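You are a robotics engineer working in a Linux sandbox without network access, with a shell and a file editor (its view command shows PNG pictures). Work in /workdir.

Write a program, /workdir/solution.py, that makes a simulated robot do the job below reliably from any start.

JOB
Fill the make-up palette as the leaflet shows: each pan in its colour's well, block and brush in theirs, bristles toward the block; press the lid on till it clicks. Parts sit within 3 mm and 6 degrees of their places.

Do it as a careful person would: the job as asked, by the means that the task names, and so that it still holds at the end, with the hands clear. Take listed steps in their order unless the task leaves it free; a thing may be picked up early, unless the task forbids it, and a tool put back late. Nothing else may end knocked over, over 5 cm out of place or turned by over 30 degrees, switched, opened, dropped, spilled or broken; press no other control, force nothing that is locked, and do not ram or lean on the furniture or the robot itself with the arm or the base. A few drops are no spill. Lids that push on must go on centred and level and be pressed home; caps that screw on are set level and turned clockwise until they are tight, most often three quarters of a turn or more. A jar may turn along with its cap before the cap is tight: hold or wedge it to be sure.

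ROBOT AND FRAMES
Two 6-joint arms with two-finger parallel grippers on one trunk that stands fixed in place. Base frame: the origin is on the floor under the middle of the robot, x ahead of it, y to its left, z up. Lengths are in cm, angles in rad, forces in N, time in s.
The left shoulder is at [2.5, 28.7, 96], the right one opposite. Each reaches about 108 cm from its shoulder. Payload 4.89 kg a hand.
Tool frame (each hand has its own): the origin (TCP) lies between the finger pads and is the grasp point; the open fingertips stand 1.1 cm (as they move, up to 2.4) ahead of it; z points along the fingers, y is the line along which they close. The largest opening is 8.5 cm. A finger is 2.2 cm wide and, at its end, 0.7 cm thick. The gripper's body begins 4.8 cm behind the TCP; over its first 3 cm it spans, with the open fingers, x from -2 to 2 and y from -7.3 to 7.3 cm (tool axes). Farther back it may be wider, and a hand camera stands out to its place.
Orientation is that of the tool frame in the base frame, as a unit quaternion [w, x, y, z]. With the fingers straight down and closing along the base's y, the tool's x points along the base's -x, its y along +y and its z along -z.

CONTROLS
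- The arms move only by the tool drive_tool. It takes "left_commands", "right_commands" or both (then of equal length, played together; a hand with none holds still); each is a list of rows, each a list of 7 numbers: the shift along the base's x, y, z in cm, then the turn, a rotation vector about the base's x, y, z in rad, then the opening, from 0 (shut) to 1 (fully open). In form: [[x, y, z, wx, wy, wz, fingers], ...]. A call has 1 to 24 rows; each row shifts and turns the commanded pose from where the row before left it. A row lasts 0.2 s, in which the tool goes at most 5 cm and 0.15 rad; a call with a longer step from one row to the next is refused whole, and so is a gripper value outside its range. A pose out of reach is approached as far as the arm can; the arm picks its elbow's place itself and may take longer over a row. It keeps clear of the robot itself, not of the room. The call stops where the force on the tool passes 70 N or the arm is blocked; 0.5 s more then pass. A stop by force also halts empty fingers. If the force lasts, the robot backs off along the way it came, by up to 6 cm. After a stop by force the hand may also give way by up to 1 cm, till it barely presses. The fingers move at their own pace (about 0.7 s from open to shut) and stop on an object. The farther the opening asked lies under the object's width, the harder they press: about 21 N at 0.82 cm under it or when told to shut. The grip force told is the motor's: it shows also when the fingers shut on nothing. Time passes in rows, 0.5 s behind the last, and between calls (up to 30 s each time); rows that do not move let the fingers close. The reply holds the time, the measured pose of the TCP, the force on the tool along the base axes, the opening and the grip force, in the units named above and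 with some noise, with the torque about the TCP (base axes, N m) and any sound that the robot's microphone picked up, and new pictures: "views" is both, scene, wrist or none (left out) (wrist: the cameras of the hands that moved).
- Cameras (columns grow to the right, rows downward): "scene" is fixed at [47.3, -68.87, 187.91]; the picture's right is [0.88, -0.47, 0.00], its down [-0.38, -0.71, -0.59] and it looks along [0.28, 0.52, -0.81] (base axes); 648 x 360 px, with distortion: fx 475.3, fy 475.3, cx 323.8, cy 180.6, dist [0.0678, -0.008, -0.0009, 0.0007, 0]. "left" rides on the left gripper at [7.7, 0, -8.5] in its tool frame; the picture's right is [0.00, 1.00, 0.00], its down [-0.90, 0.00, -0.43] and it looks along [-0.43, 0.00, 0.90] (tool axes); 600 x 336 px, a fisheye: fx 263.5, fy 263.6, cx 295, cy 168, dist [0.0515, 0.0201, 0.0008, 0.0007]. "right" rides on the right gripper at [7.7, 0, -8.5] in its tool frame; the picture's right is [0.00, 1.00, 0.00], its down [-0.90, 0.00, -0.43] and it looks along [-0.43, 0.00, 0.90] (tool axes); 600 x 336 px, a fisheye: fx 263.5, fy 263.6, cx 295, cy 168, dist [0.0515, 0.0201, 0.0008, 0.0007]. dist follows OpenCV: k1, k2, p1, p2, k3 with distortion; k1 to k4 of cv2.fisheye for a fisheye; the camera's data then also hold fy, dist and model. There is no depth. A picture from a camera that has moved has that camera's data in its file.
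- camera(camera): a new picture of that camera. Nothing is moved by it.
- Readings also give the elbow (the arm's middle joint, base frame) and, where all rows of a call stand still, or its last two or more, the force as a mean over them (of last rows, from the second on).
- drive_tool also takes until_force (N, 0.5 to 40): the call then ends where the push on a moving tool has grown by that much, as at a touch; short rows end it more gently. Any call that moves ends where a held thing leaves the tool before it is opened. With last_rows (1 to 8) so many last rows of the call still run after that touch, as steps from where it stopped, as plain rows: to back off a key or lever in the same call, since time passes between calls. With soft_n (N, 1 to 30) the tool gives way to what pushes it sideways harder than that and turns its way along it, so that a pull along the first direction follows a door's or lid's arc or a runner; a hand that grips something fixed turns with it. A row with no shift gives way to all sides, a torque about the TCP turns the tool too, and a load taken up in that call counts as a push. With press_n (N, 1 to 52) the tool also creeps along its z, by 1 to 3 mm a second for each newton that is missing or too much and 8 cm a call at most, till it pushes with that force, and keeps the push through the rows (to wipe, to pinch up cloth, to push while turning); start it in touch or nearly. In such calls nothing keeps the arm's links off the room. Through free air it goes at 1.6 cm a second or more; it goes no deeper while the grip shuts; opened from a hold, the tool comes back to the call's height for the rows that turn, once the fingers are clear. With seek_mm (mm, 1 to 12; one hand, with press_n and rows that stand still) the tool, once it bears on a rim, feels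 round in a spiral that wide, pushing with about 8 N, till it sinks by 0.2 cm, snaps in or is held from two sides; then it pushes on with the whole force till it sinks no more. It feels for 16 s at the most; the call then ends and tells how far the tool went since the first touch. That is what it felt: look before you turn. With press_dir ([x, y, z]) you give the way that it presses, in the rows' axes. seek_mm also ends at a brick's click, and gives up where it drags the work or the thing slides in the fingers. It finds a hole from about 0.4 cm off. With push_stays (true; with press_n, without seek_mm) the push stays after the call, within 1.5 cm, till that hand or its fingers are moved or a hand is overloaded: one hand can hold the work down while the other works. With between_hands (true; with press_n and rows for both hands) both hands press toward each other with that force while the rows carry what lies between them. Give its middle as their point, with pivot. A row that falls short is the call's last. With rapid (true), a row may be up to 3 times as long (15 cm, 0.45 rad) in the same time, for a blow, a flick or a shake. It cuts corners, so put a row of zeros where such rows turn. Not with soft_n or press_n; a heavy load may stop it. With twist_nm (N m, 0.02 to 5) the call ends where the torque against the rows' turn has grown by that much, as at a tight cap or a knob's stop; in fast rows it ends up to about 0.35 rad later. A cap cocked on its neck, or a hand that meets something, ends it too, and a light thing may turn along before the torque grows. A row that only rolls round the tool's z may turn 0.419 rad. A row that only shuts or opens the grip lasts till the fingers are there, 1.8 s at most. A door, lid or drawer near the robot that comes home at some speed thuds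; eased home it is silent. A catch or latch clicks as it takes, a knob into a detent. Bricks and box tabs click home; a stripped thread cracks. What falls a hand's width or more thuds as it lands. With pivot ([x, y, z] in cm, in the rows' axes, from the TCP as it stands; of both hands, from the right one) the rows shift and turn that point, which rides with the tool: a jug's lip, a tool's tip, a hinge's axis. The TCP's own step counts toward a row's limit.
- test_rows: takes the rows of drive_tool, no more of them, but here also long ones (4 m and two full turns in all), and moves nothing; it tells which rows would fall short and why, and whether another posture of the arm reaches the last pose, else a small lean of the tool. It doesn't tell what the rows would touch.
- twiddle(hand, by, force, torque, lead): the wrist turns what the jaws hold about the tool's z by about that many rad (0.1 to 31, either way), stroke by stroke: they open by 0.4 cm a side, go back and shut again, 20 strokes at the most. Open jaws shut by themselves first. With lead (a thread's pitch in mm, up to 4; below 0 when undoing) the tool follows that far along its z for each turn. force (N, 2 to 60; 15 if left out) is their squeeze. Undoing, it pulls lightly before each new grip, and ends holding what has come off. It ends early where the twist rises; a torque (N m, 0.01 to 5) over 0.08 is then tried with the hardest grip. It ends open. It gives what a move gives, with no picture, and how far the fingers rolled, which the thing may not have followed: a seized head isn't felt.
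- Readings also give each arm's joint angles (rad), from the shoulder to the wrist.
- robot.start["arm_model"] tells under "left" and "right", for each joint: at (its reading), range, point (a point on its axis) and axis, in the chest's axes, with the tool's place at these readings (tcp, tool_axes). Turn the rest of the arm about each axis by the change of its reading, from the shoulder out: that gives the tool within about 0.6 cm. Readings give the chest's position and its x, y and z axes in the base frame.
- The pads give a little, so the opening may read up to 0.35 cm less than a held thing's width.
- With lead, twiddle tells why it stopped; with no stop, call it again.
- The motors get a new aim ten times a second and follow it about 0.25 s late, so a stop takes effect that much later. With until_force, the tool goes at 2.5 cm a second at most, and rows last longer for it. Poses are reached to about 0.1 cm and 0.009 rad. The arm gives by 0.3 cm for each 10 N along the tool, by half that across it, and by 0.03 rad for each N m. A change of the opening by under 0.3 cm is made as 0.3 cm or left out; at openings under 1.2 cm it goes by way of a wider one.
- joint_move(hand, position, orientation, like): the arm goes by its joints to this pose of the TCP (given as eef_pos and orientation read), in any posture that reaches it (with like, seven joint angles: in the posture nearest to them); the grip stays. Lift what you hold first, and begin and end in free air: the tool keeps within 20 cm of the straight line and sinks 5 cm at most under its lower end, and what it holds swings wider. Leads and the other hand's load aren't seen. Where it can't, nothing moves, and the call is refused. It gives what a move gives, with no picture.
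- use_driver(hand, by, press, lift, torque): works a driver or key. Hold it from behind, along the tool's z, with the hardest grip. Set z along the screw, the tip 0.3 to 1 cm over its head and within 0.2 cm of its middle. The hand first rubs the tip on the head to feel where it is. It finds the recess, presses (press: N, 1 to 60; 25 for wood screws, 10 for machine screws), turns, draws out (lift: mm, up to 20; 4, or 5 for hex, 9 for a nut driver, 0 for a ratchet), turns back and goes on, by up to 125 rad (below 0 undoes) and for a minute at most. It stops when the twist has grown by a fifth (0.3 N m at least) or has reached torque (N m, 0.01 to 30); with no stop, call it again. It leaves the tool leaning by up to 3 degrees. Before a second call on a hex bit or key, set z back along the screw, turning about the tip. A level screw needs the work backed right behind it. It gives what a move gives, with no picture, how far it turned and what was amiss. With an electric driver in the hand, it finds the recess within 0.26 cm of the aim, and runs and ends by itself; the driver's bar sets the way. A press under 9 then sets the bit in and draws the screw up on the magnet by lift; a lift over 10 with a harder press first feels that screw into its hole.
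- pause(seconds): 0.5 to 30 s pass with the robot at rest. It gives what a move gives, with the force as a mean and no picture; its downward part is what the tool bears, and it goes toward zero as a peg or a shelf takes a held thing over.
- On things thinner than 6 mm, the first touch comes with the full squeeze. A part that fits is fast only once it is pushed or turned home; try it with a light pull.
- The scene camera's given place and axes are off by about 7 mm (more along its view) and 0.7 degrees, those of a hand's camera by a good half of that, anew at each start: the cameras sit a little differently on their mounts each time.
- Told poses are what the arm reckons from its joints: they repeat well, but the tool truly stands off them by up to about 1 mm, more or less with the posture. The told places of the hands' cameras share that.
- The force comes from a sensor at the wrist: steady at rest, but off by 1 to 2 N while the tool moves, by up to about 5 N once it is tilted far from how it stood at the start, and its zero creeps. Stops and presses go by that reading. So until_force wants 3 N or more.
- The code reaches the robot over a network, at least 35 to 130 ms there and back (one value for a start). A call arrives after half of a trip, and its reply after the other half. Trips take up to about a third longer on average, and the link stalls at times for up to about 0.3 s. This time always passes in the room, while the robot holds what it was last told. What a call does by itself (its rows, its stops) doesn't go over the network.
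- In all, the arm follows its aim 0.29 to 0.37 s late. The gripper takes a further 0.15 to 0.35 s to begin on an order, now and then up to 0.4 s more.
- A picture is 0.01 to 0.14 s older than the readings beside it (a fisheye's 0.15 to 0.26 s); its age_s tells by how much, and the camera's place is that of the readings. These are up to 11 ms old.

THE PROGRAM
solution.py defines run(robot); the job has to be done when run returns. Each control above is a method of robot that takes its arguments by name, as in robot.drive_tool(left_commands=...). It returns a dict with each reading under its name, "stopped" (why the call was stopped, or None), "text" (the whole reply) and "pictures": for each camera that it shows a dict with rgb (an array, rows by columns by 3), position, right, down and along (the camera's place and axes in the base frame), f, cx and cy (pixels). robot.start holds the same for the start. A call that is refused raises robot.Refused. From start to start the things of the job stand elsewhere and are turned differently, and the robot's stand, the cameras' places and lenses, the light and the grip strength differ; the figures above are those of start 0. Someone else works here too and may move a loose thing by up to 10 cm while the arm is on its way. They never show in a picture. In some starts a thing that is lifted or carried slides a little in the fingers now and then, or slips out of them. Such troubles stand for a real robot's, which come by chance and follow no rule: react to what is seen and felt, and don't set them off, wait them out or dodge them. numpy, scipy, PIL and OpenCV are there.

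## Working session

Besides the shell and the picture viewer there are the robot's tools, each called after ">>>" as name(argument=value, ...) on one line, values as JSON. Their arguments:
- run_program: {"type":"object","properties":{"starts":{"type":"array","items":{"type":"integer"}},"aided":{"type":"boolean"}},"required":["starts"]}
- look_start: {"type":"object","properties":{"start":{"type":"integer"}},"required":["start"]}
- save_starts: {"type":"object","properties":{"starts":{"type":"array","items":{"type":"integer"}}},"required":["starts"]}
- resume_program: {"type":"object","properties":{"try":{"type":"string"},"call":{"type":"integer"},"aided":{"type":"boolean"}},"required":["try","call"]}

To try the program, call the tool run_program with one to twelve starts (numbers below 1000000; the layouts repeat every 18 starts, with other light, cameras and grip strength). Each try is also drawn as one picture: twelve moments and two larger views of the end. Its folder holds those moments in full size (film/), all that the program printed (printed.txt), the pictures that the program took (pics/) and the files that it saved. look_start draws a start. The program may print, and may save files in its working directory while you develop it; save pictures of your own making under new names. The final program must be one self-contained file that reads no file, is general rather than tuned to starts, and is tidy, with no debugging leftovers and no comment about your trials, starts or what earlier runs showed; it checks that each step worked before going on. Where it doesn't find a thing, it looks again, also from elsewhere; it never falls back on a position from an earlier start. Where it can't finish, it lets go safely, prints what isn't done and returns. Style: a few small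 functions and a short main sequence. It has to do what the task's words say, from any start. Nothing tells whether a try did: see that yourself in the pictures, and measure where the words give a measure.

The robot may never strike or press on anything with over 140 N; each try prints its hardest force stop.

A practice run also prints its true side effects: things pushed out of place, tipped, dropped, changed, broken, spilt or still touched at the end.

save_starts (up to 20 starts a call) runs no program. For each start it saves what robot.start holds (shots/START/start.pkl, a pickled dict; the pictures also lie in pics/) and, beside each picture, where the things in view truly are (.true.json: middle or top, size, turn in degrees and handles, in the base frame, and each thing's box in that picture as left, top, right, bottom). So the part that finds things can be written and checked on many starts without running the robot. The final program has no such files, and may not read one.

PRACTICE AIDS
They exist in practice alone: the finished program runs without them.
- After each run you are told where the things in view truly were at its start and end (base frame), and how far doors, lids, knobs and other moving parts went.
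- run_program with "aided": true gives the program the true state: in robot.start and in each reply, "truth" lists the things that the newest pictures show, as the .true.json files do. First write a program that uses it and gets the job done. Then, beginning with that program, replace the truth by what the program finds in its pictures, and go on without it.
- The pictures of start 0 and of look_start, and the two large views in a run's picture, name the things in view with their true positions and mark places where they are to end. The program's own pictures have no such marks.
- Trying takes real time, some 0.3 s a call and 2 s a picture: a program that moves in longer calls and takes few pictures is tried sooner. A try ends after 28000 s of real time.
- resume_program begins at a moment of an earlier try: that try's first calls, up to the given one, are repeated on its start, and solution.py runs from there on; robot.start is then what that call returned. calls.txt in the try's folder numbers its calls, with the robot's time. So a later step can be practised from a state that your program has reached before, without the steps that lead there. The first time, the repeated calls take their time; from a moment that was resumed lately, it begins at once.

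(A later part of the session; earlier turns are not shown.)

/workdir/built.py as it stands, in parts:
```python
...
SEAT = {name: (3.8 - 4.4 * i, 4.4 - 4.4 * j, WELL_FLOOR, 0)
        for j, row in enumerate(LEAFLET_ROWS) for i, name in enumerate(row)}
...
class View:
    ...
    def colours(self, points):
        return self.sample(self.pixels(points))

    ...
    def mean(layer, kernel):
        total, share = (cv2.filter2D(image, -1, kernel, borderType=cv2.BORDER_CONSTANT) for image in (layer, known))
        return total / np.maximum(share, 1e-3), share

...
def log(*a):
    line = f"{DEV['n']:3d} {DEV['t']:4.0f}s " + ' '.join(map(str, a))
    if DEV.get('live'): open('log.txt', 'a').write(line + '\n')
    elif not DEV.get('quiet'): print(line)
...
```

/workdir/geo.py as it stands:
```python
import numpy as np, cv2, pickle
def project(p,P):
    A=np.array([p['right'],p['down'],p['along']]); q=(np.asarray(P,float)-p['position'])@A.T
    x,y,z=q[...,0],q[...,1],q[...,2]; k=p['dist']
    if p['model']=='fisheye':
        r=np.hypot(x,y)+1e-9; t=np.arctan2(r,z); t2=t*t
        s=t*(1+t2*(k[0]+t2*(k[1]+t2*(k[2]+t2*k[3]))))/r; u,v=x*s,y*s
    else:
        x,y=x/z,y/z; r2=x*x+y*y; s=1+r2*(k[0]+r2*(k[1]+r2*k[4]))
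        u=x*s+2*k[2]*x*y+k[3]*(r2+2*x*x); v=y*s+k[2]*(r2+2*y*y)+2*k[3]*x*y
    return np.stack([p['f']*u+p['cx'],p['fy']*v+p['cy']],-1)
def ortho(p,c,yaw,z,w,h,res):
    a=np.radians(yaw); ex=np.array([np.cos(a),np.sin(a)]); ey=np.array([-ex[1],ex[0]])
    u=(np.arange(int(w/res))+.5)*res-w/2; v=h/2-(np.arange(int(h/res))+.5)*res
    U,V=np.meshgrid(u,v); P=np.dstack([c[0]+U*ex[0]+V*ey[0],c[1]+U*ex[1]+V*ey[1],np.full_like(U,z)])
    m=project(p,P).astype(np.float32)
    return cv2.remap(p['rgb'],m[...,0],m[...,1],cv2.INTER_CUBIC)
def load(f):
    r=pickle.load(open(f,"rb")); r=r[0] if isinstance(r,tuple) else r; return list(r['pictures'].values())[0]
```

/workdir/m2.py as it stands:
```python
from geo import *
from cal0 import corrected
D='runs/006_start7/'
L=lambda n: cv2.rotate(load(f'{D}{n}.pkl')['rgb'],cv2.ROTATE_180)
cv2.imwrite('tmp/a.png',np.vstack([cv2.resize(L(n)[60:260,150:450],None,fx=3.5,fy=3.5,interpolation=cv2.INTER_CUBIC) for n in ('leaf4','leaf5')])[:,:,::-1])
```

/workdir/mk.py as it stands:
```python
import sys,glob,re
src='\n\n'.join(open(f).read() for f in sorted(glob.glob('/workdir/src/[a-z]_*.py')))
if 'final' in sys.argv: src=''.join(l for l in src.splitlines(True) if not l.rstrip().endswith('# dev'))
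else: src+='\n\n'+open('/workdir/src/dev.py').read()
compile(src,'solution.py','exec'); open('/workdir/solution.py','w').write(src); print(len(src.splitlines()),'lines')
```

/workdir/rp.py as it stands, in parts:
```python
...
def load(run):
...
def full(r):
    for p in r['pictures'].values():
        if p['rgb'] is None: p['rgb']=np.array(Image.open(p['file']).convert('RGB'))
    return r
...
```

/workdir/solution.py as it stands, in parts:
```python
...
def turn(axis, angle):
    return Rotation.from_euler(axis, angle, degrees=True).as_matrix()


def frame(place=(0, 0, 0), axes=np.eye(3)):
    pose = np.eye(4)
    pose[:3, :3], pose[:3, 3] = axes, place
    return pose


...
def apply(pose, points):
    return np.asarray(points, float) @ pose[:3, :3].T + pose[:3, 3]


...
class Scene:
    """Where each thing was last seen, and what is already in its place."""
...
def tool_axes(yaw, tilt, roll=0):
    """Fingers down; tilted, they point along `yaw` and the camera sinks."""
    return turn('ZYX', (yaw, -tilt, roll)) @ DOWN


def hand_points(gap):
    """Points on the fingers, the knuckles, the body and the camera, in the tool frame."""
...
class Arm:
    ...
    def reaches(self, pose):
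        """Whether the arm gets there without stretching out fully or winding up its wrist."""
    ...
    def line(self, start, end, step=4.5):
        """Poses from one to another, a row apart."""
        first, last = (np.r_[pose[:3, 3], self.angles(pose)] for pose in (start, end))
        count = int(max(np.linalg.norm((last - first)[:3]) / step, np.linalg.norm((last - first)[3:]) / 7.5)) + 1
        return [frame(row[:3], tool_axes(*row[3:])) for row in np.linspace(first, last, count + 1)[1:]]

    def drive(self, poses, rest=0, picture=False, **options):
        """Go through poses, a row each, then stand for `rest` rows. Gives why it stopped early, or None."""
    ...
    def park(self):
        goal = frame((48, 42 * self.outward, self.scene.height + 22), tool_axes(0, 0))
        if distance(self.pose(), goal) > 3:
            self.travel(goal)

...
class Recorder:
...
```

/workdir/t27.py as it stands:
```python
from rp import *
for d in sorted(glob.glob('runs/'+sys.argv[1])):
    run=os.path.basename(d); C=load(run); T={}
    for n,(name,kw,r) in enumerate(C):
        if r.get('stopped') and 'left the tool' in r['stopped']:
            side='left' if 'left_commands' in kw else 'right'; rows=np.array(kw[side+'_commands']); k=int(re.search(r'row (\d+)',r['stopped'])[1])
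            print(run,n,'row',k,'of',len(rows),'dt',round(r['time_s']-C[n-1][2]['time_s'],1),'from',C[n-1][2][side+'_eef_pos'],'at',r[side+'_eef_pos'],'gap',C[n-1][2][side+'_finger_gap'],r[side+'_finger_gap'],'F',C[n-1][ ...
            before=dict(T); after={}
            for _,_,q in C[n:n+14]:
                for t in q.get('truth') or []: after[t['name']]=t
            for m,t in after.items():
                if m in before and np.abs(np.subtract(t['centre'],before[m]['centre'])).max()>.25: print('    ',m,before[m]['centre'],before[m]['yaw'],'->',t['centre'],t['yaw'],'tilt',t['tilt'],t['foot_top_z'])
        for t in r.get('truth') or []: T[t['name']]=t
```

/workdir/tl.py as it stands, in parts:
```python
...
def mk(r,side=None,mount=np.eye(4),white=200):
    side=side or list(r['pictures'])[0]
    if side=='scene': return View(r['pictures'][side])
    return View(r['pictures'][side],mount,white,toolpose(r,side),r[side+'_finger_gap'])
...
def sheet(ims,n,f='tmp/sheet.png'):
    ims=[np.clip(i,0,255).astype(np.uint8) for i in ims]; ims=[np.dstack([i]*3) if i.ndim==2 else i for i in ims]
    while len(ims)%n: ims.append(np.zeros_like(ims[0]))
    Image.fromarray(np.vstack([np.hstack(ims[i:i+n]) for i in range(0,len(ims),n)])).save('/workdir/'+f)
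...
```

```bash
cd /workdir; python3 lg.py '014*' | cut -c1-260; python3 t27.py '01[34]*'
```

```text
== runs/014_start18/log.txt
 [survey]
19 50s black L30/-13>-1c1.3 h0.64/0.05 i0.19
28 96s brown R0/6>59c2.9 relay -white
30 104s brown L25/-83>-1c1.4 i0.18
40 131s beige L20/-21>-1c0.9 i0.06
49 152s white R0/-37>59c2.5 relay -orange i0.28
59 179s white L15/-31>-1c0.6 i0.05
69 205s pink L20/-9>-1c0.6 i0.42 i0.05
80 233s red L10/10>-0c0.6 i0.05
89 252s orange R0/6>30c2.3 relay i0.03
99 278s orange L10/-60>-0c0.7 i0.03
109 304s yellow L5/-13>-0c4.2 g1.87 !fingers did not get round yellow [survey]
124 344s yellow L25/-12>-0c3.8
126 381s yellow L20/-13>-0c4.3 i0.41 i0.06
137 408s purple L10/-1>-0c0.4 i0.41 i0.07
148 435s blue L0/95>-0c0.8 i0.44 i0.06
159 464s teal L0/9>-0c0.4 i0.5 i0.43 i0.08
173 502s green L35/-20>-0c1.8 i0.05
182 522s brush R25/84>-0c1.3 g1.01 h0.53/-0.02 i0.06
192 549s block L35/-35>-0c3.4 g3.47 i0.08 sits* brush 0.86 0.08 4.1
205 586s lid L35/-93>-90c2.3 g1.01 !left hand was stopped: stopped in row 7 (left hand): held thing left t sits* pink 0.68 0.06 4.1 [survey] -orange -brush [survey] -brush
239 708s orange L20/-90>-0c2.2 -orange !orange is not where it was sits* pink 0.66 0.07 4.7 [survey] -orange -brush !orange is not to be seen [survey] -brush
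268 851s orange L40/-89>-90c8.0 -orange !orange is not where it was sits* pink 0.67 0.07 5.9 [survey] -orange -brush !orange is not to be seen sits* pink 0.60 0.03 4.1 [survey] -brush !brush is not to be seen sits* pink 0.70 0.09 5.9 [survey] -orange -brush !b
end 325 1134s
== runs/014_start19/log.txt
 !case was not felt where it was seen !case was not felt where it was seen !case was not felt where it was seen !case was not felt where it was seen !case was not felt where it was seen
end 31 50s
== runs/014_start20/log.txt
 [survey]
19 49s black L0/-13>-1c0.1 i0.41 i0.06
30 100s brown R20/88>89c2.5 i0.46 i0.05
42 133s beige L0/90>-1c0.8 i0.49 i0.14
54 166s white R15/-81>89c1.1 h0.94/0.33 i0.44 i0.04
67 200s pink L-0/-9>-2c0.1 i0.05
77 224s red L25/-66>-2c2.4 i0.39 i0.07
88 252s orange R15/-1>-1c0.8 i0.07
98 276s yellow L5/3>-1c0.5 -teal i0.05
108 301s purple L5/-1>-1c0.3 i0.08
117 321s blue L5/-37>-1c0.7 i0.42 i0.09
128 348s teal L10/33>-1c0.7 i0.13
137 369s green R25/58>-1c1.4 i0.49 i0.07
149 401s brush R5/50>29c2.5 relay i0.02
158 422s brush L-0/-151>-1c0.6 !left hand was stopped: stopped in row 24 (left hand): held thing left  [survey]
176 473s brush L-0/-3>-1c1.4 g1.66 !fingers did not get round brush [survey] -block
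200 552s brush L0/-3>-1c1.4 -brush g1.66 !fingers did not get round brush [survey]
216 622s brush L20/-3>-1c1.8
218 650s brush L0/-3>-1c1.3 g1.66 !fingers did not get round brush [survey]
241 703s block L20/11>-1c3.8
244 742s block L30/11>-1c4.2 g3.48 i0.78 i0.71 i0.52 i0.65 i0.6 i0.48 case:0.79/-0.,-0.28 i0.71 i0.65 i0.5 !block does not go in [survey] -brush
285 863s block L15/-58>-34c3.8[tw20 ro0] relay g3.63 h0.39/0.2 i0.01
295 913s block L0/-34>-94c0.5
296 916s block L0/-26>-94c0.5 g3.44 case:0.77/0.05,-0.03 i1.01 i0.91 i0.72 i0.82 i0.75 i0.74 i0.76 i0.73 i0.71 !block does not go in sits* brush 0.48 0.44 19.6 [survey] -brush
345 1048s block L0/-27>-94c0.5 g3.48 i0.78 i0.73 i0.76 case:0.77/-0.,-0.08 i0.76 i0.74 i0.68 i0.78 i0.75 i0.73 !block does not go in sits* brush 0.47 0.41 22.4 [survey]
387 1202s block L0/-27>-5c0.9 g3.48 i0.86 i0.85 i0.8 i0.78 i0.79 i0.66 case:0.75/0.02,-0.09 i0.81 i0.84 i0.75 !block does not go in sits* brush 0.35 0.65 24.7 [survey] -brush !brush is not to be seen !NOTE abort
end 437 1364s
== runs/014_start21/log.txt
 [survey]
19 50s black L5/45>-3c0.3 i0.4 i0.07
30 99s brown R0/65>57c2.4 relay i0.03
40 124s brown L5/-33>-3c0.4 h0.67/0.09 i0.11
50 147s beige L0/8>-3c0.4 h0.33/0.02 i0.43 i0.03
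61 174s white L0/14>-2c0.5 -purple i0.04
70 195s pink L5/-9>-2c0.2 i0.1
79 214s red L0/9>-2c0.4 -block i0.45 i0.06
90 240s orange L25/-44>-3c1.1 i0.48 i0.04
101 268s yellow L25/19>-3c3.7 i0.48 i0.05
112 294s purple L0/-2>-3c0.2 i0.55 i0.06
123 319s blue L-0/12>-3c0.4 -teal i0.45 i0.07
134 346s teal L0/2>-3c0.3 i0.45 i0.06
145 371s green R20/27>27c2.5 relay i0.02
155 396s green L0/-63>-3c0.5 i0.48 i0.08
167 426s brush R29/42>26c8.1[tw-35 ro15] relay g0.0 !fingers did not get round brush [survey]
184 475s brush R25/69>26c5.0 relay g1.04 h0.32/-0.43 i0.03
193 519s brush L0/-154>-4c0.7 -brush brush:1.00/0.48,-0.08 g1.01 i0.87 i0.1
207 555s block L10/0>-4c2.5 g3.47 i0.11
219 585s lid L0/-83>-94c0.8 g1.01 i0.08 !HEARD snap press-0.06
end 227 606s
== runs/014_start22/log.txt
 !short right [ 0.93 -0.18 -1.81] [0. 0. 0.] [-0. 40.  0.] [85.1 25.1 79 !short right [ 0.23 -0.13 -2.63] [-0.1  0.2 -0.1] [-0. 40.  0.] [85.1 2 !right hand fell short !right hand was stopped: stopped in row 10 (right hand): force on tool  !short right [ 1.1  
end 20 53s
== runs/014_start23/log.txt
 !right camera could not be tuned [survey]
33 88s black L15/-12>2c0.5 i0.07
42 131s brown L30/-14>2c1.6 i0.03
51 153s beige L20/32>2c0.9 i0.09
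60 173s white L25/-72>2c1.3 i0.56 i0.53 i0.25 case:0.96/0.08,0.26 h0.81/-0.34 i0.76 i0.75 i0.74 h0.81/-0.38 i0.72 i0.72 i0.71 !white does not go in [survey]
101 299s white L25/-72>2c1.3 i0.57 i0.07
113 361s pink L15/-10>1c0.5 i0.04
122 382s red L0/9>1c0.4 i0.07
131 402s orange L15/-71>1c0.9 i0.06
140 425s yellow L0/3>1c0.4 i0.03
149 446s purple L0/-1>1c0.2 i0.05
158 467s blue L-0/11>1c0.4 i0.4 i0.04
169 493s teal L-0/-30>1c0.5 i0.03
178 513s green L35/11>1c2.0 -brush i0.43 i0.08
189 540s brush R5/108>151c5.5[tw0 ro15] relay g1.08 !right hand was stopped: stopped in row 7 (right hand): held thing left [survey]
207 593s brush L20/-8>1c1.3 g1.01 h0.61/0.01 i0.08
217 643s block L30/-13>1c2.8 g3.49 i0.1
229 674s lid L5/-94>-89c0.9 g1.01 i0.08 !HEARD snap press-0.03
end 237 696s
== runs/014_start24/log.txt
 [survey]
19 50s black L10/-12>-1c0.4 g2.79 !left hand was stopped: stopped in row 12 (left hand): held thing left  [survey]
35 114s black L10/-2>-1c0.4 g2.79 i0.4 i-0.
47 170s brown R20/-106>-1c1.5 g2.79 i0.04
57 199s beige L20/142>-1c1.5 g2.79 i0.46 i0.1
70 236s white L10/-76>-1c0.8 g2.79 i0.1
79 258s pink R5/-10>-1c0.3 g2.79 i0.53 i0.08
91 289s red L0/9>-1c0.4 g2.79 i0.05
101 313s orange R20/35>-1c1.0 g2.79 i0.06
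111 338s yellow L0/-57>-1c0.7 g2.79 i0.5 i0.07
123 369s purple R-0/-1>-1c0.2 g2.79 i0.04
133 393s blue L0/12>-1c0.4 -teal g2.79 i0.46 i0.06
145 422s teal L-0/2>-1c0.4 g2.79 i0.48 i0.08
156 447s green R20/-3>-1c1.0 g2.79 i0.05
166 472s brush R34/89>29c7.6[tw-20 ro15] relay g1.08 h0.59/-0.32 i0.1
175 496s brush L0/-151>-1c0.7 -brush brush:1.00/0.75,0.11 g0.99 i0.84 i0.06
189 531s block L15/-27>-1c1.5 g3.48 i0.35 i0.18
203 567s lid L0/-88>-92c0.7 g0.99 i0.1 !HEARD snap press-0.02
end 211 588s
== runs/014_start25/log.txt
 [survey]
19 49s black L5/-2>0c0.2 i0.08
28 92s brown L5/14>0c0.7 i0.05
37 113s beige L0/101>0c0.7 h0.50/-0.26 i0.65 i0.32 i0.33 h0.36/0. i0.32 i0.31 i0.32 h0.97/-0.27 i0.8 i0.33 i0.32 !beige does not go in [survey]
78 240s beige L0/100>1c0.7 h0.47/-0.01 i0.06
88 294s white L25/-47>1c1.2 i0.72 i0.75 i0.67 h0.81/-0.28 i0.69 i0.68 i0.68 i0.66 i0.68 i0.64 !white does not go in case:0.97/0.03,0.26 [survey]
129 418s white L25/-48>-2c1.2 h0.50/-0.27 i0.72 i0.28 i0.27 h0.44/-0.3 i0.7 i0.27 i0.25 h0.44/-0.33 i0.73 i0.63 i0.22 !white does not go in [survey]
179 591s white L25/-49>-2c1.2 i0.52 i0.08
191 653s pink L-0/-8>-2c0.1 -green i0.06
200 673s red L0/9>-2c0.3 -block i0.45 i0.06
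211 698s orange L15/-3>-1c0.7 -brush i0.49 i0.08
222 726s yellow L-0/4>-1c0.4 i0.05
231 745s purple L-0/1>-1c0.2 i0.52 i0.08
242 771s blue L20/7>-1c0.7 i0.44 i0.05
253 798s teal L0/2>-2c0.3 i0.48 i0.06
264 823s green L5/14>-2c0.6 i0.47 i0.05
275 850s brush R20/86>-2c0.9 h0.53/-0.14 i0.99 i0.21
287 880s block L10/6>-2c1.2 g3.52 i0.05
300 914s lid L0/-92>-92c0.8 i0.09 !HEARD snap press-0.08
end 308 936s
013_start0 192 row 2 of 2 dt 3.2 from [98.12, 12.96, 78.94] at [97.96, 13.07, 78.72] gap 2.81 1.87 F 16.9 None step [[0.0, 0.0, 0.0], [0.0, 0.0, 0.0]]
     white pan [66.4, -11.5, 74.6] -121.0 -> [98.3, 17.5, 75.4] -91.0 tilt 0 [74.7, 76.0]
013_start0 348 row 1 of 1 dt 1.8 from [93.64, 17.26, 78.27] at [93.62, 17.01, 78.63] gap 3.72 1.97 F 0.0 None step [[0.0, 0.0, 0.0]]
     palette case [94.1, 7.6, 75.0] -90.0 -> [94.1, 7.9, 75.0] -91.0 tilt 0 [74.0, 76.0]
014_start18 210 row 7 of 9 dt 2.1 from [73.87, 8.42, 79.37] at [94.47, 8.37, 83.33] gap 1.01 0.0 F 29.8 None step [[4.1, -0.0, 0.0], [4.1, -0.0, 0.0], [4.1, -0.0, 0.0], [0.0, 0.0, 0.0]]
     lip brush [92.2, -0.9, 75.8] -90.0 -> [92.4, -0.9, 76.1] -90.0 tilt 10 [74.9, 77.3]
     palette lid [73.8, 7.7, 75.9] -93.0 -> [87.3, 7.8, 76.9] -92.0 tilt 8 [74.0, 79.8]
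014_start20 165 row 24 of 24 dt 5.5 from [62.19, -4.76, 76.52] at [91.21, 19.35, 80.94] gap 1.0 0.0 F 34.8 None step [[1.4, 1.1, -0.0], [1.4, 1.1, -0.0], [1.4, 1.1, -0.0], [0.0, 0.0, -0.5]]
     lip brush [63.0, -4.2, 74.6] -61.0 -> [88.8, 19.3, 75.8] 87.0 tilt 0 [75.2, 76.4]
014_start21 172 row 1 of 1 dt 1.9 from [97.93, -12.09, 77.34] at [98.01, -12.18, 77.73] gap 4.0 0.0 F 0.2 None step [[0.0, 0.0, 0.0]]
     lip brush [97.5, -12.1, 74.6] 175.0 -> [97.1, -11.9, 74.6] 159.0 tilt 0 [74.0, 75.2]
014_start23 195 row 7 of 12 dt 2.0 from [96.88, -7.73, 77.37] at [74.75, -6.18, 81.5] gap 1.08 0.0 F 39.8 None step [[-4.2, 0.3, -0.0], [-4.2, 0.3, -0.0], [-4.2, 0.3, -0.0], [-4.2, 0.3, -0.0]]
     lip brush [97.8, -8.8, 75.0] -163.0 -> [83.5, -7.4, 75.0] -98.0 tilt 0 [74.4, 75.6]
014_start24 24 row 12 of 13 dt 2.6 from [86.9, 34.71, 77.5] at [91.05, 1.8, 81.03] gap 2.79 1.68 F 38.1 None step [[0.5, -4.1, -0.0], [0.0, 0.0, -0.6], [0.0, 0.0, 0.0], [0.0, 0.0, 0.0]]
     black pan [86.9, 34.7, 75.0] -104.0 -> [90.9, 3.3, 75.9] -92.0 tilt 0 [75.2, 76.5]
```

```bash
cd /workdir; ls runs | tr '\n' ' '; ls runs/005* runs/006_start7 | head -60; ls -lt tmp | head -12; grep -l leaf t*.py m*.py
```

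```text
002_start0 003_start2 004_start7 005_start7 006_start7 007_start7 008_start0 008_start2 008_start4 008_start6 009_start1 009_start10 009_start11 009_start12 009_start13 009_start14 009_start15 009_start3 009_start5 009_start7 009_start8 009_start9 010_start16 010_start17 011_start0 011_start1 011_start3 011_start7 012_start0 012_start1 012_start3 012_start7 013_start0 013_start7 014_start18 014_start19 014_start20 014_start21 014_start22 014_start23 014_start24 014_start25 runs/005_start7:
beige0.pkl
beige1.pkl
beige2.pkl
beige3.pkl
beige4.pkl
black0.pkl
black1.pkl
black2.pkl
black3.pkl
black4.pkl
blue0.pkl
blue1.pkl
blue2.pkl
blue3.pkl
blue4.pkl
calls.txt
film
film.png
pics
printed.txt
red0.pkl
red1.pkl
red2.pkl
red3.pkl
red4.pkl
solution.py
teal0.pkl
teal1.pkl
teal2.pkl
teal3.pkl
teal4.pkl
yellow0.pkl
yellow1.pkl
yellow2.pkl
yellow3.pkl
yellow4.pkl

runs/006_start7:
brush0.pkl
brush1.pkl
brush2.pkl
calls.txt
film
film.png
leaf0.pkl
leaf1.pkl
leaf2.pkl
leaf3.pkl
leaf4.pkl
leaf5.pkl
lid0.pkl
lid1.pkl
lid2.pkl
lid3.pkl
lid4.pkl
lid5.pkl
peg0.pkl
peg1.pkl
peg2.pkl
total 27780
-rw-r--r-- 1 agent agent  372416 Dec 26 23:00 sheet.png
-rw-r--r-- 1 agent agent 1819512 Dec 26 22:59 a.png
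-rw-r--r-- 1 agent agent     244 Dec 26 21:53 b.txt
-rw-r--r-- 1 agent agent     344 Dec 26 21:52 a.txt
-rw-r--r-- 1 agent agent 1014733 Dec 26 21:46 s18.png
-rw-r--r-- 1 agent agent  858801 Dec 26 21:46 s16.png
-rw-r--r-- 1 agent agent    1565 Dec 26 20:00 t9a.txt
-rw-r--r-- 1 agent agent    1543 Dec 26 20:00 t9b.txt
-rw-r--r-- 1 agent agent   36091 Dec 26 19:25 rows.pkl
-rw-r--r-- 1 agent agent     509 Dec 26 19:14 sheet2.py
-rw-r--r-- 1 agent agent 3655729 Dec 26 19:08 sheet6.png
t10.py
t11.py
t12.py
t13.py
t7.py
m1.py
m2.py
```

View /workdir/start0/pics/000_scene.png

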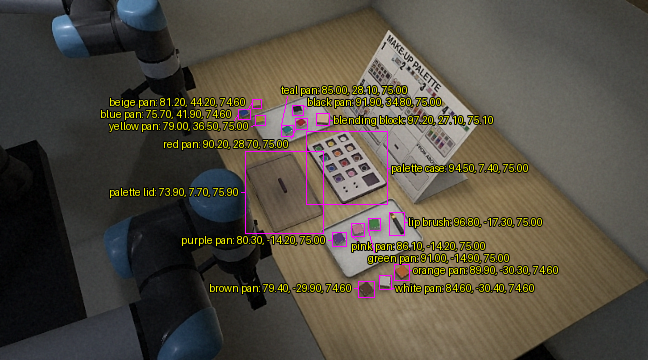

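View /workdir/tmp/a.png

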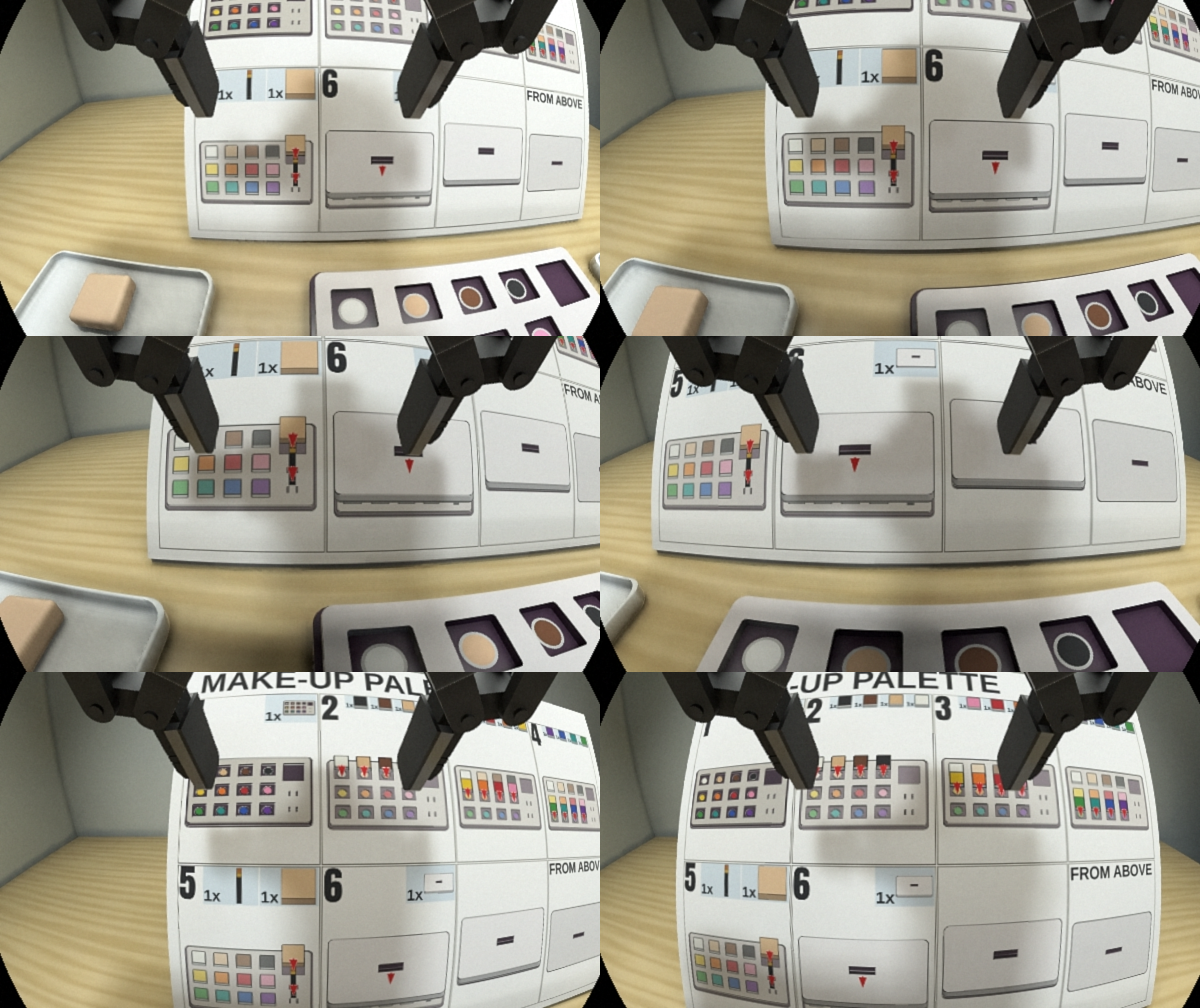

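View /workdir/tmp/sheet.png

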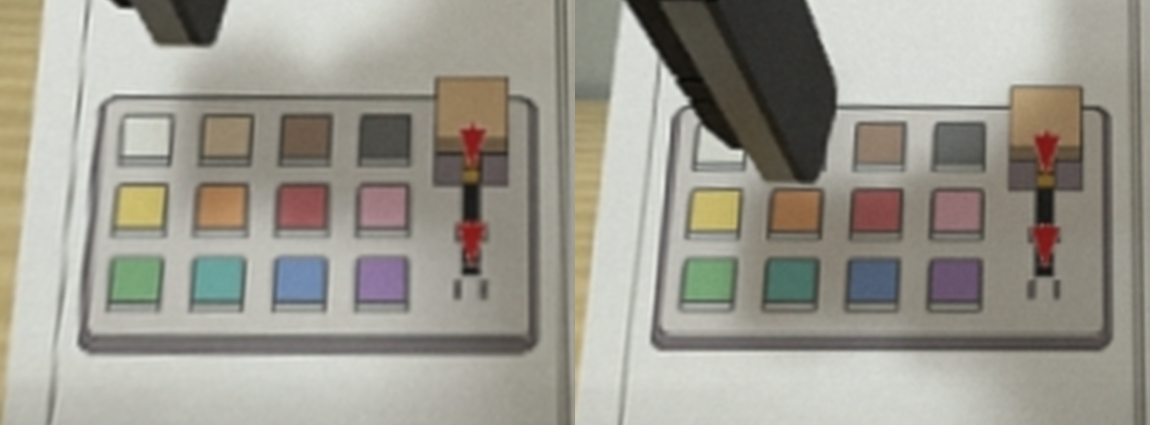

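```bash
cd /workdir; cat > t29.py <<'E'
from tl import *
def und(v,px):
    L=v.lens; K=np.array([[L['f'],0,L['cx']],[0,L['fy'],L['cy']],[0,0,1]])
    return cv2.fisheye.undistortPoints(np.array(px,float).reshape(-1,1,2),K,np.array(L['dist'],float)).reshape(-1,2)
def dis(v,q):
    L=v.lens; K=np.array([[L['f'],0,L['cx']],[0,L['fy'],L['cy']],[0,0,1]])
    return cv2.fisheye.distortPoints(q.reshape(-1,1,2),K,np.array(L['dist'],float)).reshape(q.shape)
def warp(v,H,k=30,Y=(11,-10),X=(-13,13)):
    x,y=np.meshgrid(np.arange(X[0],X[1],1/k),np.arange(Y[0],Y[1],-1/k))
    q=cv2.perspectiveTransform(np.dstack([x,y]),H); p=dis(v,q).astype(np.float32)
    return cv2.remap(v.rgb,p,None,cv2.INTER_CUBIC)
def refine(v,H,names):
    for it in range(3):
        k=20; im=warp(v,H,k); src=[];dst=[]
        for n in names:
            x,y=SEAT[n][:2]; c=(np.array([x+13,11-y])*k).round().astype(int); r=38
            sub=im[c[1]-r:c[1]+r+1,c[0]-r:c[0]+r+1]; col=np.median(sub[r-12:r+12,r-12:r+12],axis=(0,1))
            L=np.log(sub+5); L-=L.mean(-1,keepdims=True); l=np.log(col+5); l-=l.mean()
            w=np.clip((L@l)/(l@l),0,1); w=np.clip((w-.35)/.3,0,1)
            yy,xx=np.mgrid[-r:r+1,-r:r+1]; d=np.array([(w*xx).sum(),-(w*yy).sum()])/w.sum()/k
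            src.append((x,y)); dst.append(cv2.perspectiveTransform(np.array([[[x+d[0],y+d[1]]]]),H)[0,0])
        H=cv2.findHomography(np.array(src),np.array(dst))[0]
    res=cv2.perspectiveTransform(np.array([dst]),np.linalg.inv(H))[0]-src
    return H,np.abs(res).max()
V=[]
for i in range(6):
    r=pickle.load(open(f'runs/006_start7/leaf{i}.pkl','rb')); V.append(mk(r))
    print(i,V[-1].told[:3,3].round(1))
if __name__=='__main__':
    sheet([cv2.resize(V[0].rgb[120:220,185:335],None,fx=4,fy=4),cv2.resize(V[1].rgb[115:215,170:320],None,fx=4,fy=4),cv2.resize(V[2].rgb[75:175,165:315],None,fx=4,fy=4),cv2.resize(V[3].rgb[80:180,40:190],None,fx=4,fy=4)],2)
E
python3 t29.py
```

```text
Traceback (most recent call last):
  File "/workdir/t29.py", line 27, in <module>
    r=pickle.load(open(f'runs/006_start7/leaf{i}.pkl','rb')); V.append(mk(r))
                                                                       ~~^^^
  File "/workdir/tl.py", line 11, in mk
    side=side or list(r['pictures'])[0]
                      ~^^^^^^^^^^^^
TypeError: tuple indices must be integers or slices, not str
```

View /workdir/tmp/sheet.png

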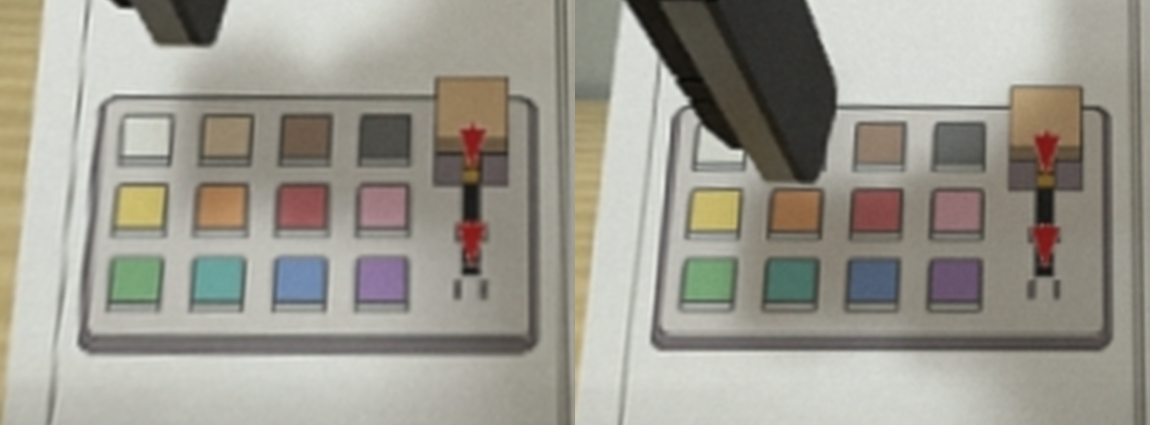

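```bash
cd /workdir; grep -n -B2 -A8 leaf m2.py | head -50; python3 - <<'E'
import pickle
r=pickle.load(open('runs/006_start7/leaf2.pkl','rb')); print(type(r),[type(x) for x in r])
for x in r:
    if isinstance(x,dict) and 'truth' in x: print([t for t in x['truth'] if 'leaf' in t['name']])
E
grep -h 'keep leaflet' runs/013_start7/log.txt runs/014_start25/log.txt | head -3
```

```text
3-D='runs/006_start7/'
4-L=lambda n: cv2.rotate(load(f'{D}{n}.pkl')['rgb'],cv2.ROTATE_180)
5:cv2.imwrite('tmp/a.png',np.vstack([cv2.resize(L(n)[60:260,150:450],None,fx=3.5,fy=3.5,interpolation=cv2.INTER_CUBIC) for n in ('leaf4','leaf5')])[:,:,::-1])
<class 'tuple'> [<class 'dict'>, <class 'dict'>]
[]
[]
 19   49s keep leaflet 0.49 [99.58 15.86 73.96] yaw 0.0 lean 0 
 78  240s keep leaflet 0.52 [99.51 15.76 73.96] yaw 0.0 lean 0 
129  418s keep leaflet 0.51 [99.49 15.9  73.96] yaw 0.0 lean 0 
```

```bash
cd /workdir; sed -i "s/r=pickle.load(open(f'runs\/006_start7\/leaf{i}.pkl','rb')); V.append(mk(r))/r=pickle.load(open(f'runs\/006_start7\/leaf{i}.pkl','rb')); p=[x for x in r if 'rgb' in x][0]; V.append(View(p))/" t29.py; sed -i 's/^if __name__.*/R=[cv2.rotate(v.rgb,cv2.ROTATE_180) for v in V]\nif __name__=="__main__":/; s/V\[\([0-3]\)\].rgb\[/R[\1][/g' t29.py; python3 t29.py
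```

```text
Traceback (most recent call last):
  File "/workdir/t29.py", line 27, in <module>
    r=pickle.load(open(f'runs/006_start7/leaf{i}.pkl','rb')); p=[x for x in r if 'rgb' in x][0]; V.append(View(p))
                                                                ~~~~~~~~~~~~~~~~~~~~~~~~~~~~^^^
IndexError: list index out of range
```

View /workdir/tmp/sheet.png

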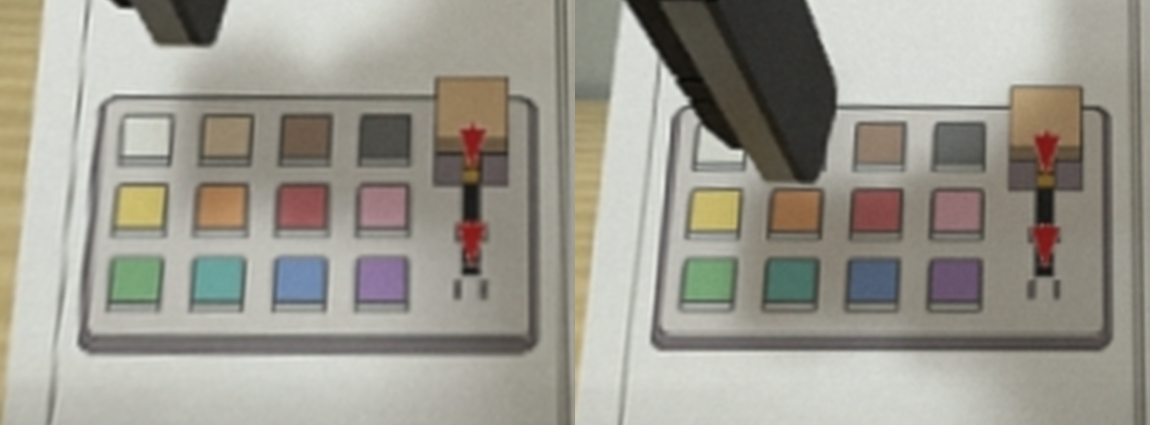

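```bash
cd /workdir; python3 mk.py; cp solution.py tmp/keep_solution.py; cat >> solution.py <<'E'


def run(robot):
    robot = Recorder(robot)
    scene = Scene()
    arms = [Arm(robot, side, scene) for side in ('left', 'right')]
    arms[0].partner, arms[1].partner = arms[1], arms[0]
    foot = np.array([99.55, 15.85, 74.0]); up = np.array([np.sin(np.radians(20)), 0, np.cos(np.radians(20))]); normal = np.array([-up[2], 0, up[0]])
    arm = arms[0]; arm.opening = 0.0; arms[1].park()
    def shot(y, s, tilt):
        axes = tool_axes(0, tilt)
        best = None
        for away in np.arange(10, 30, 0.25):
            ray = axes @ turn('y', 14) @ arm.camera[:3, 2]
            pose = frame(foot + (0, y - foot[1], 0) + s * up - ray * away - axes @ arm.camera[:3, 3], axes)
            pts = apply(pose, hand_points(0))
            if ((pts - foot) @ normal).min() > 1.2 and pts[:, 2].min() > 78.5: best = pose; break
        log(y, s, away, arm.reaches(best))
        arm.drive(arm.line(arm.pose(), best), rest=4, picture=True)
    arm.drive(arm.line(arm.pose(), frame((85, 28, 100), tool_axes(0, 60))))
    for y, s in ((30, 5.5), (28.5, 6), (28.3, 6.4), (29, 5.2), (21, 5.5), (20, 19), (19.7, 19.3), (10, 19), (9.7, 19.3), (29, 19)):
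        shot(y, s, 62)
E
```

```text
1357 lines
```

>>> run_program(starts=[7], aided=true)

```text
start 7: the program ran to its end; ended at 24 s after 12 calls; force stops 0; side effects: none; picture: runs/015_start7/film.png
truly, at the start (base frame, cm): palette case middle [88.4, 14.6, 75.0], turned -90.0 degrees; white pan middle [83.7, -20.2, 74.6], turned -47.0 degrees; beige pan middle [80.4, 52.3, 74.6], turned -169.0 degrees; brown pan middle [80.0, -11.7, 75.0], turned -74.0 degrees; black pan middle [85.1, 44.4, 75.0], turned -1.0 degrees; yellow pan middle [75.3, 44.8, 75.0], turned -87.0 degrees; orange pan middle [85.8, -11.5, 75.0], turned -92.0 degrees; red pan middle [86.9, 38.2, 75.0], turned -81.0 degrees; pink pan middle [79.8, -5.1, 75.0], turned -98.0 degrees; green pan middle [85.6, -4.9, 75.0], turned -77.0 degrees; teal pan middle [81.1, 38.2, 75.0], turned -89.0 degrees; blue pan middle [73.5, 37.6, 75.0], turned -83.0 degrees; purple pan middle [74.0, -5.3, 75.0], turned -89.0 degrees; blending block middle [91.8, 41.5, 75.1], turned -84.0 degrees; lip brush middle [90.6, -7.9, 75.0], turned -4.0 degrees; palette lid middle [69.9, 18.8, 75.9], turned -92.0 degrees
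truly, at the end (base frame, cm): palette case middle [88.4, 14.6, 75.0], turned -90.0 degrees; white pan middle [83.7, -20.2, 74.6], turned -47.0 degrees; beige pan middle [80.4, 52.3, 74.6], turned -169.0 degrees; brown pan middle [80.0, -11.7, 75.0], turned -74.0 degrees; black pan middle [85.1, 44.4, 75.0], turned -1.0 degrees; yellow pan middle [75.3, 44.8, 75.0], turned -87.0 degrees; orange pan middle [85.8, -11.5, 75.0], turned -92.0 degrees; red pan middle [86.9, 38.2, 75.0], turned -81.0 degrees; pink pan middle [79.8, -5.1, 75.0], turned -98.0 degrees; green pan middle [85.6, -4.9, 75.0], turned -77.0 degrees; teal pan middle [81.1, 38.2, 75.0], turned -89.0 degrees; blue pan middle [73.5, 37.6, 75.0], turned -83.0 degrees; purple pan middle [74.0, -5.3, 75.0], turned -89.0 degrees; blending block middle [91.8, 41.5, 75.1], turned -84.0 degrees; lip brush middle [90.6, -7.9, 75.0], turned -4.0 degrees; palette lid middle [69.9, 18.8, 75.9], turned -92.0 degrees
```

```bash
cd /workdir; cp tmp/keep_solution.py solution.py; cat runs/015_start7/log.txt; python3 - <<'E'
from rp import *
C=load('015_start7'); R=[cv2.rotate(full(r)['pictures']['left']['rgb'],cv2.ROTATE_180) for n,k,r in C[1:] if r['pictures']]
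sheet([R[i][:250,100:500] for i in (0,1,4,5,7,9)],3)
E
```

```text
  2    4s 30 5.5 13.25 True
  3    7s 28.5 6 13.25 True
  4    8s 28.3 6.4 13.25 True
  5   10s 29 5.2 13.25 True
  6   12s 21 5.5 13.25 True
  7   14s 20 19 13.25 True
  8   16s 19.7 19.3 13.25 True
  9   18s 10 19 13.25 True
 10   20s 9.7 19.3 13.25 True
 11   22s 29 19 13.25 True
```

View /workdir/tmp/sheet.png

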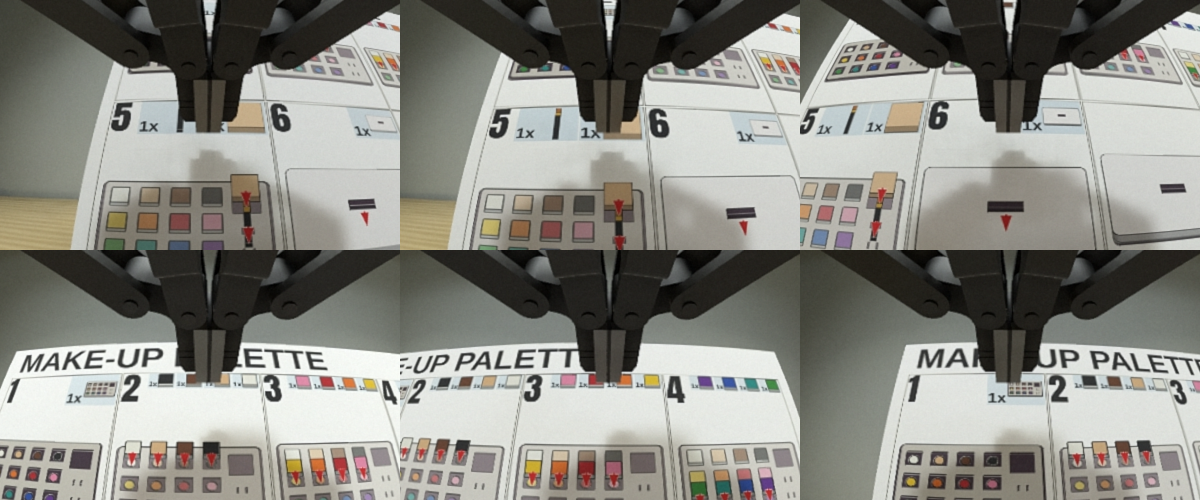

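```bash
cd /workdir; cat > t29.py <<'E'
from rp import *
C=load('015_start7'); V=[mk(full(r),'left') for n,k,r in C[1:] if r['pictures']]
foot=np.array([99.55,15.85,74.0]); up=np.array([np.sin(np.radians(20)),0,np.cos(np.radians(20))])
def paper(v,y0,s0,k=55,w=11,h=9.5):
    a,b=np.meshgrid(np.arange(0,w,1/k),np.arange(0,h,1/k))
    P=foot+np.dstack([0*a,y0+w/2-a-foot[1],0*a])+(s0+h/2-b)[...,None]*up
    return np.clip(v.colours(P)*200-8,0,255)
if __name__=='__main__':
    sheet([paper(V[1],31.5,5.5),paper(V[4],21,5.5),paper(V[5],21,18),paper(V[7],10.5,18)],2)
E
python3 t29.py
```

```text
(no output)
```

View /workdir/tmp/sheet.png

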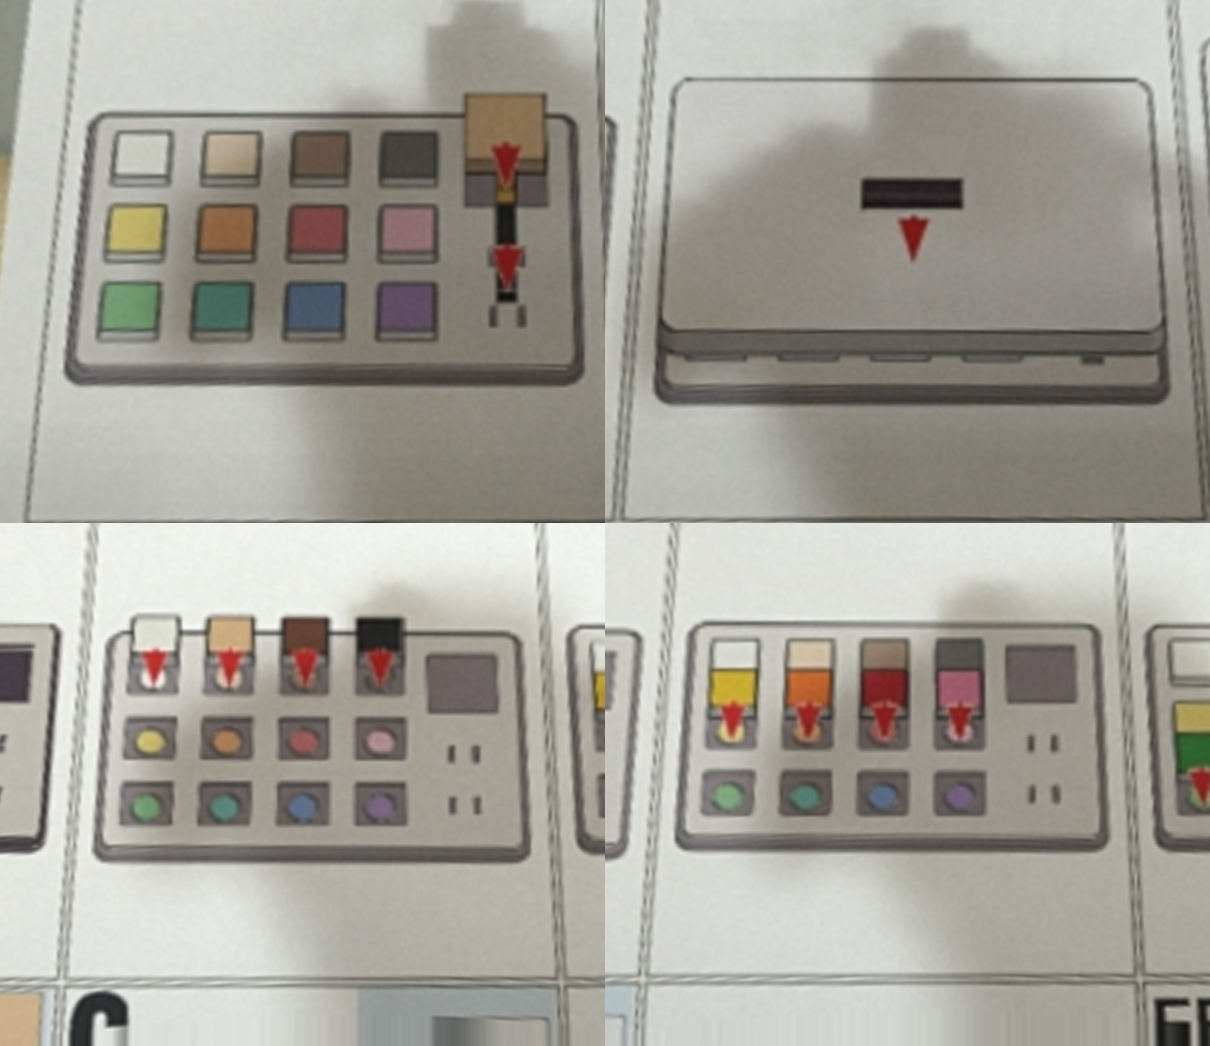

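```bash
cd /workdir; python3 - <<'E'
from t29 import *
im=paper(V[4],21,5.5,k=220).mean(-1)
# vertical profiles (4x) through pans' fronts, gaps and the brush end
def prof(x0,x1): return im[330*4:410*4,(x0-605)*4:(x1-605)*4].mean(1)
from scipy.ndimage import gaussian_filter1d as g
for n,(a,b) in dict(green=(700,735),teal=(790,828),blue=(882,920),purple=(975,1012),gap=(1035,1070),brush=(1087,1098),gap2=(1112,1130)).items():
    p=prof(a,b); d=g(p,2,order=1); pk=[i for i in range(1,len(d)-1) if d[i]>d[i-1] and d[i]>=d[i+1] and d[i]>.5]; mn=[i for i in range(1,len(d)-1) if d[i]<d[i-1] and d[i]<=d[i+1] and d[i]<-.5]
    print(n,'rise',[330+i/4 for i in pk],'fall',[330+i/4 for i in mn])
E
```

```text
green rise [333.25, 355.0, 361.25, 379.25, 404.25] fall [330.5, 350.0, 357.75, 383.5, 389.5, 396.0]
teal rise [333.25, 354.5, 361.75, 387.5, 392.75, 404.75] fall [330.75, 349.25, 357.25, 384.0, 390.0, 395.75]
blue rise [332.75, 334.25, 354.25, 362.0, 404.0] fall [330.5, 350.25, 358.75, 383.75, 396.0]
purple rise [333.5, 354.75, 362.75, 388.0, 399.25, 404.5] fall [330.75, 349.5, 384.5, 395.75]
gap rise [334.0, 355.5, 404.5] fall [330.75, 350.5, 384.5, 395.75]
brush rise [334.25, 353.5, 363.25, 365.0, 404.75] fall [330.75, 350.25, 356.75, 385.0, 396.5]
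gap2 rise [333.5, 356.0, 400.5, 404.5] fall [330.75, 350.5, 384.75, 396.25]
```

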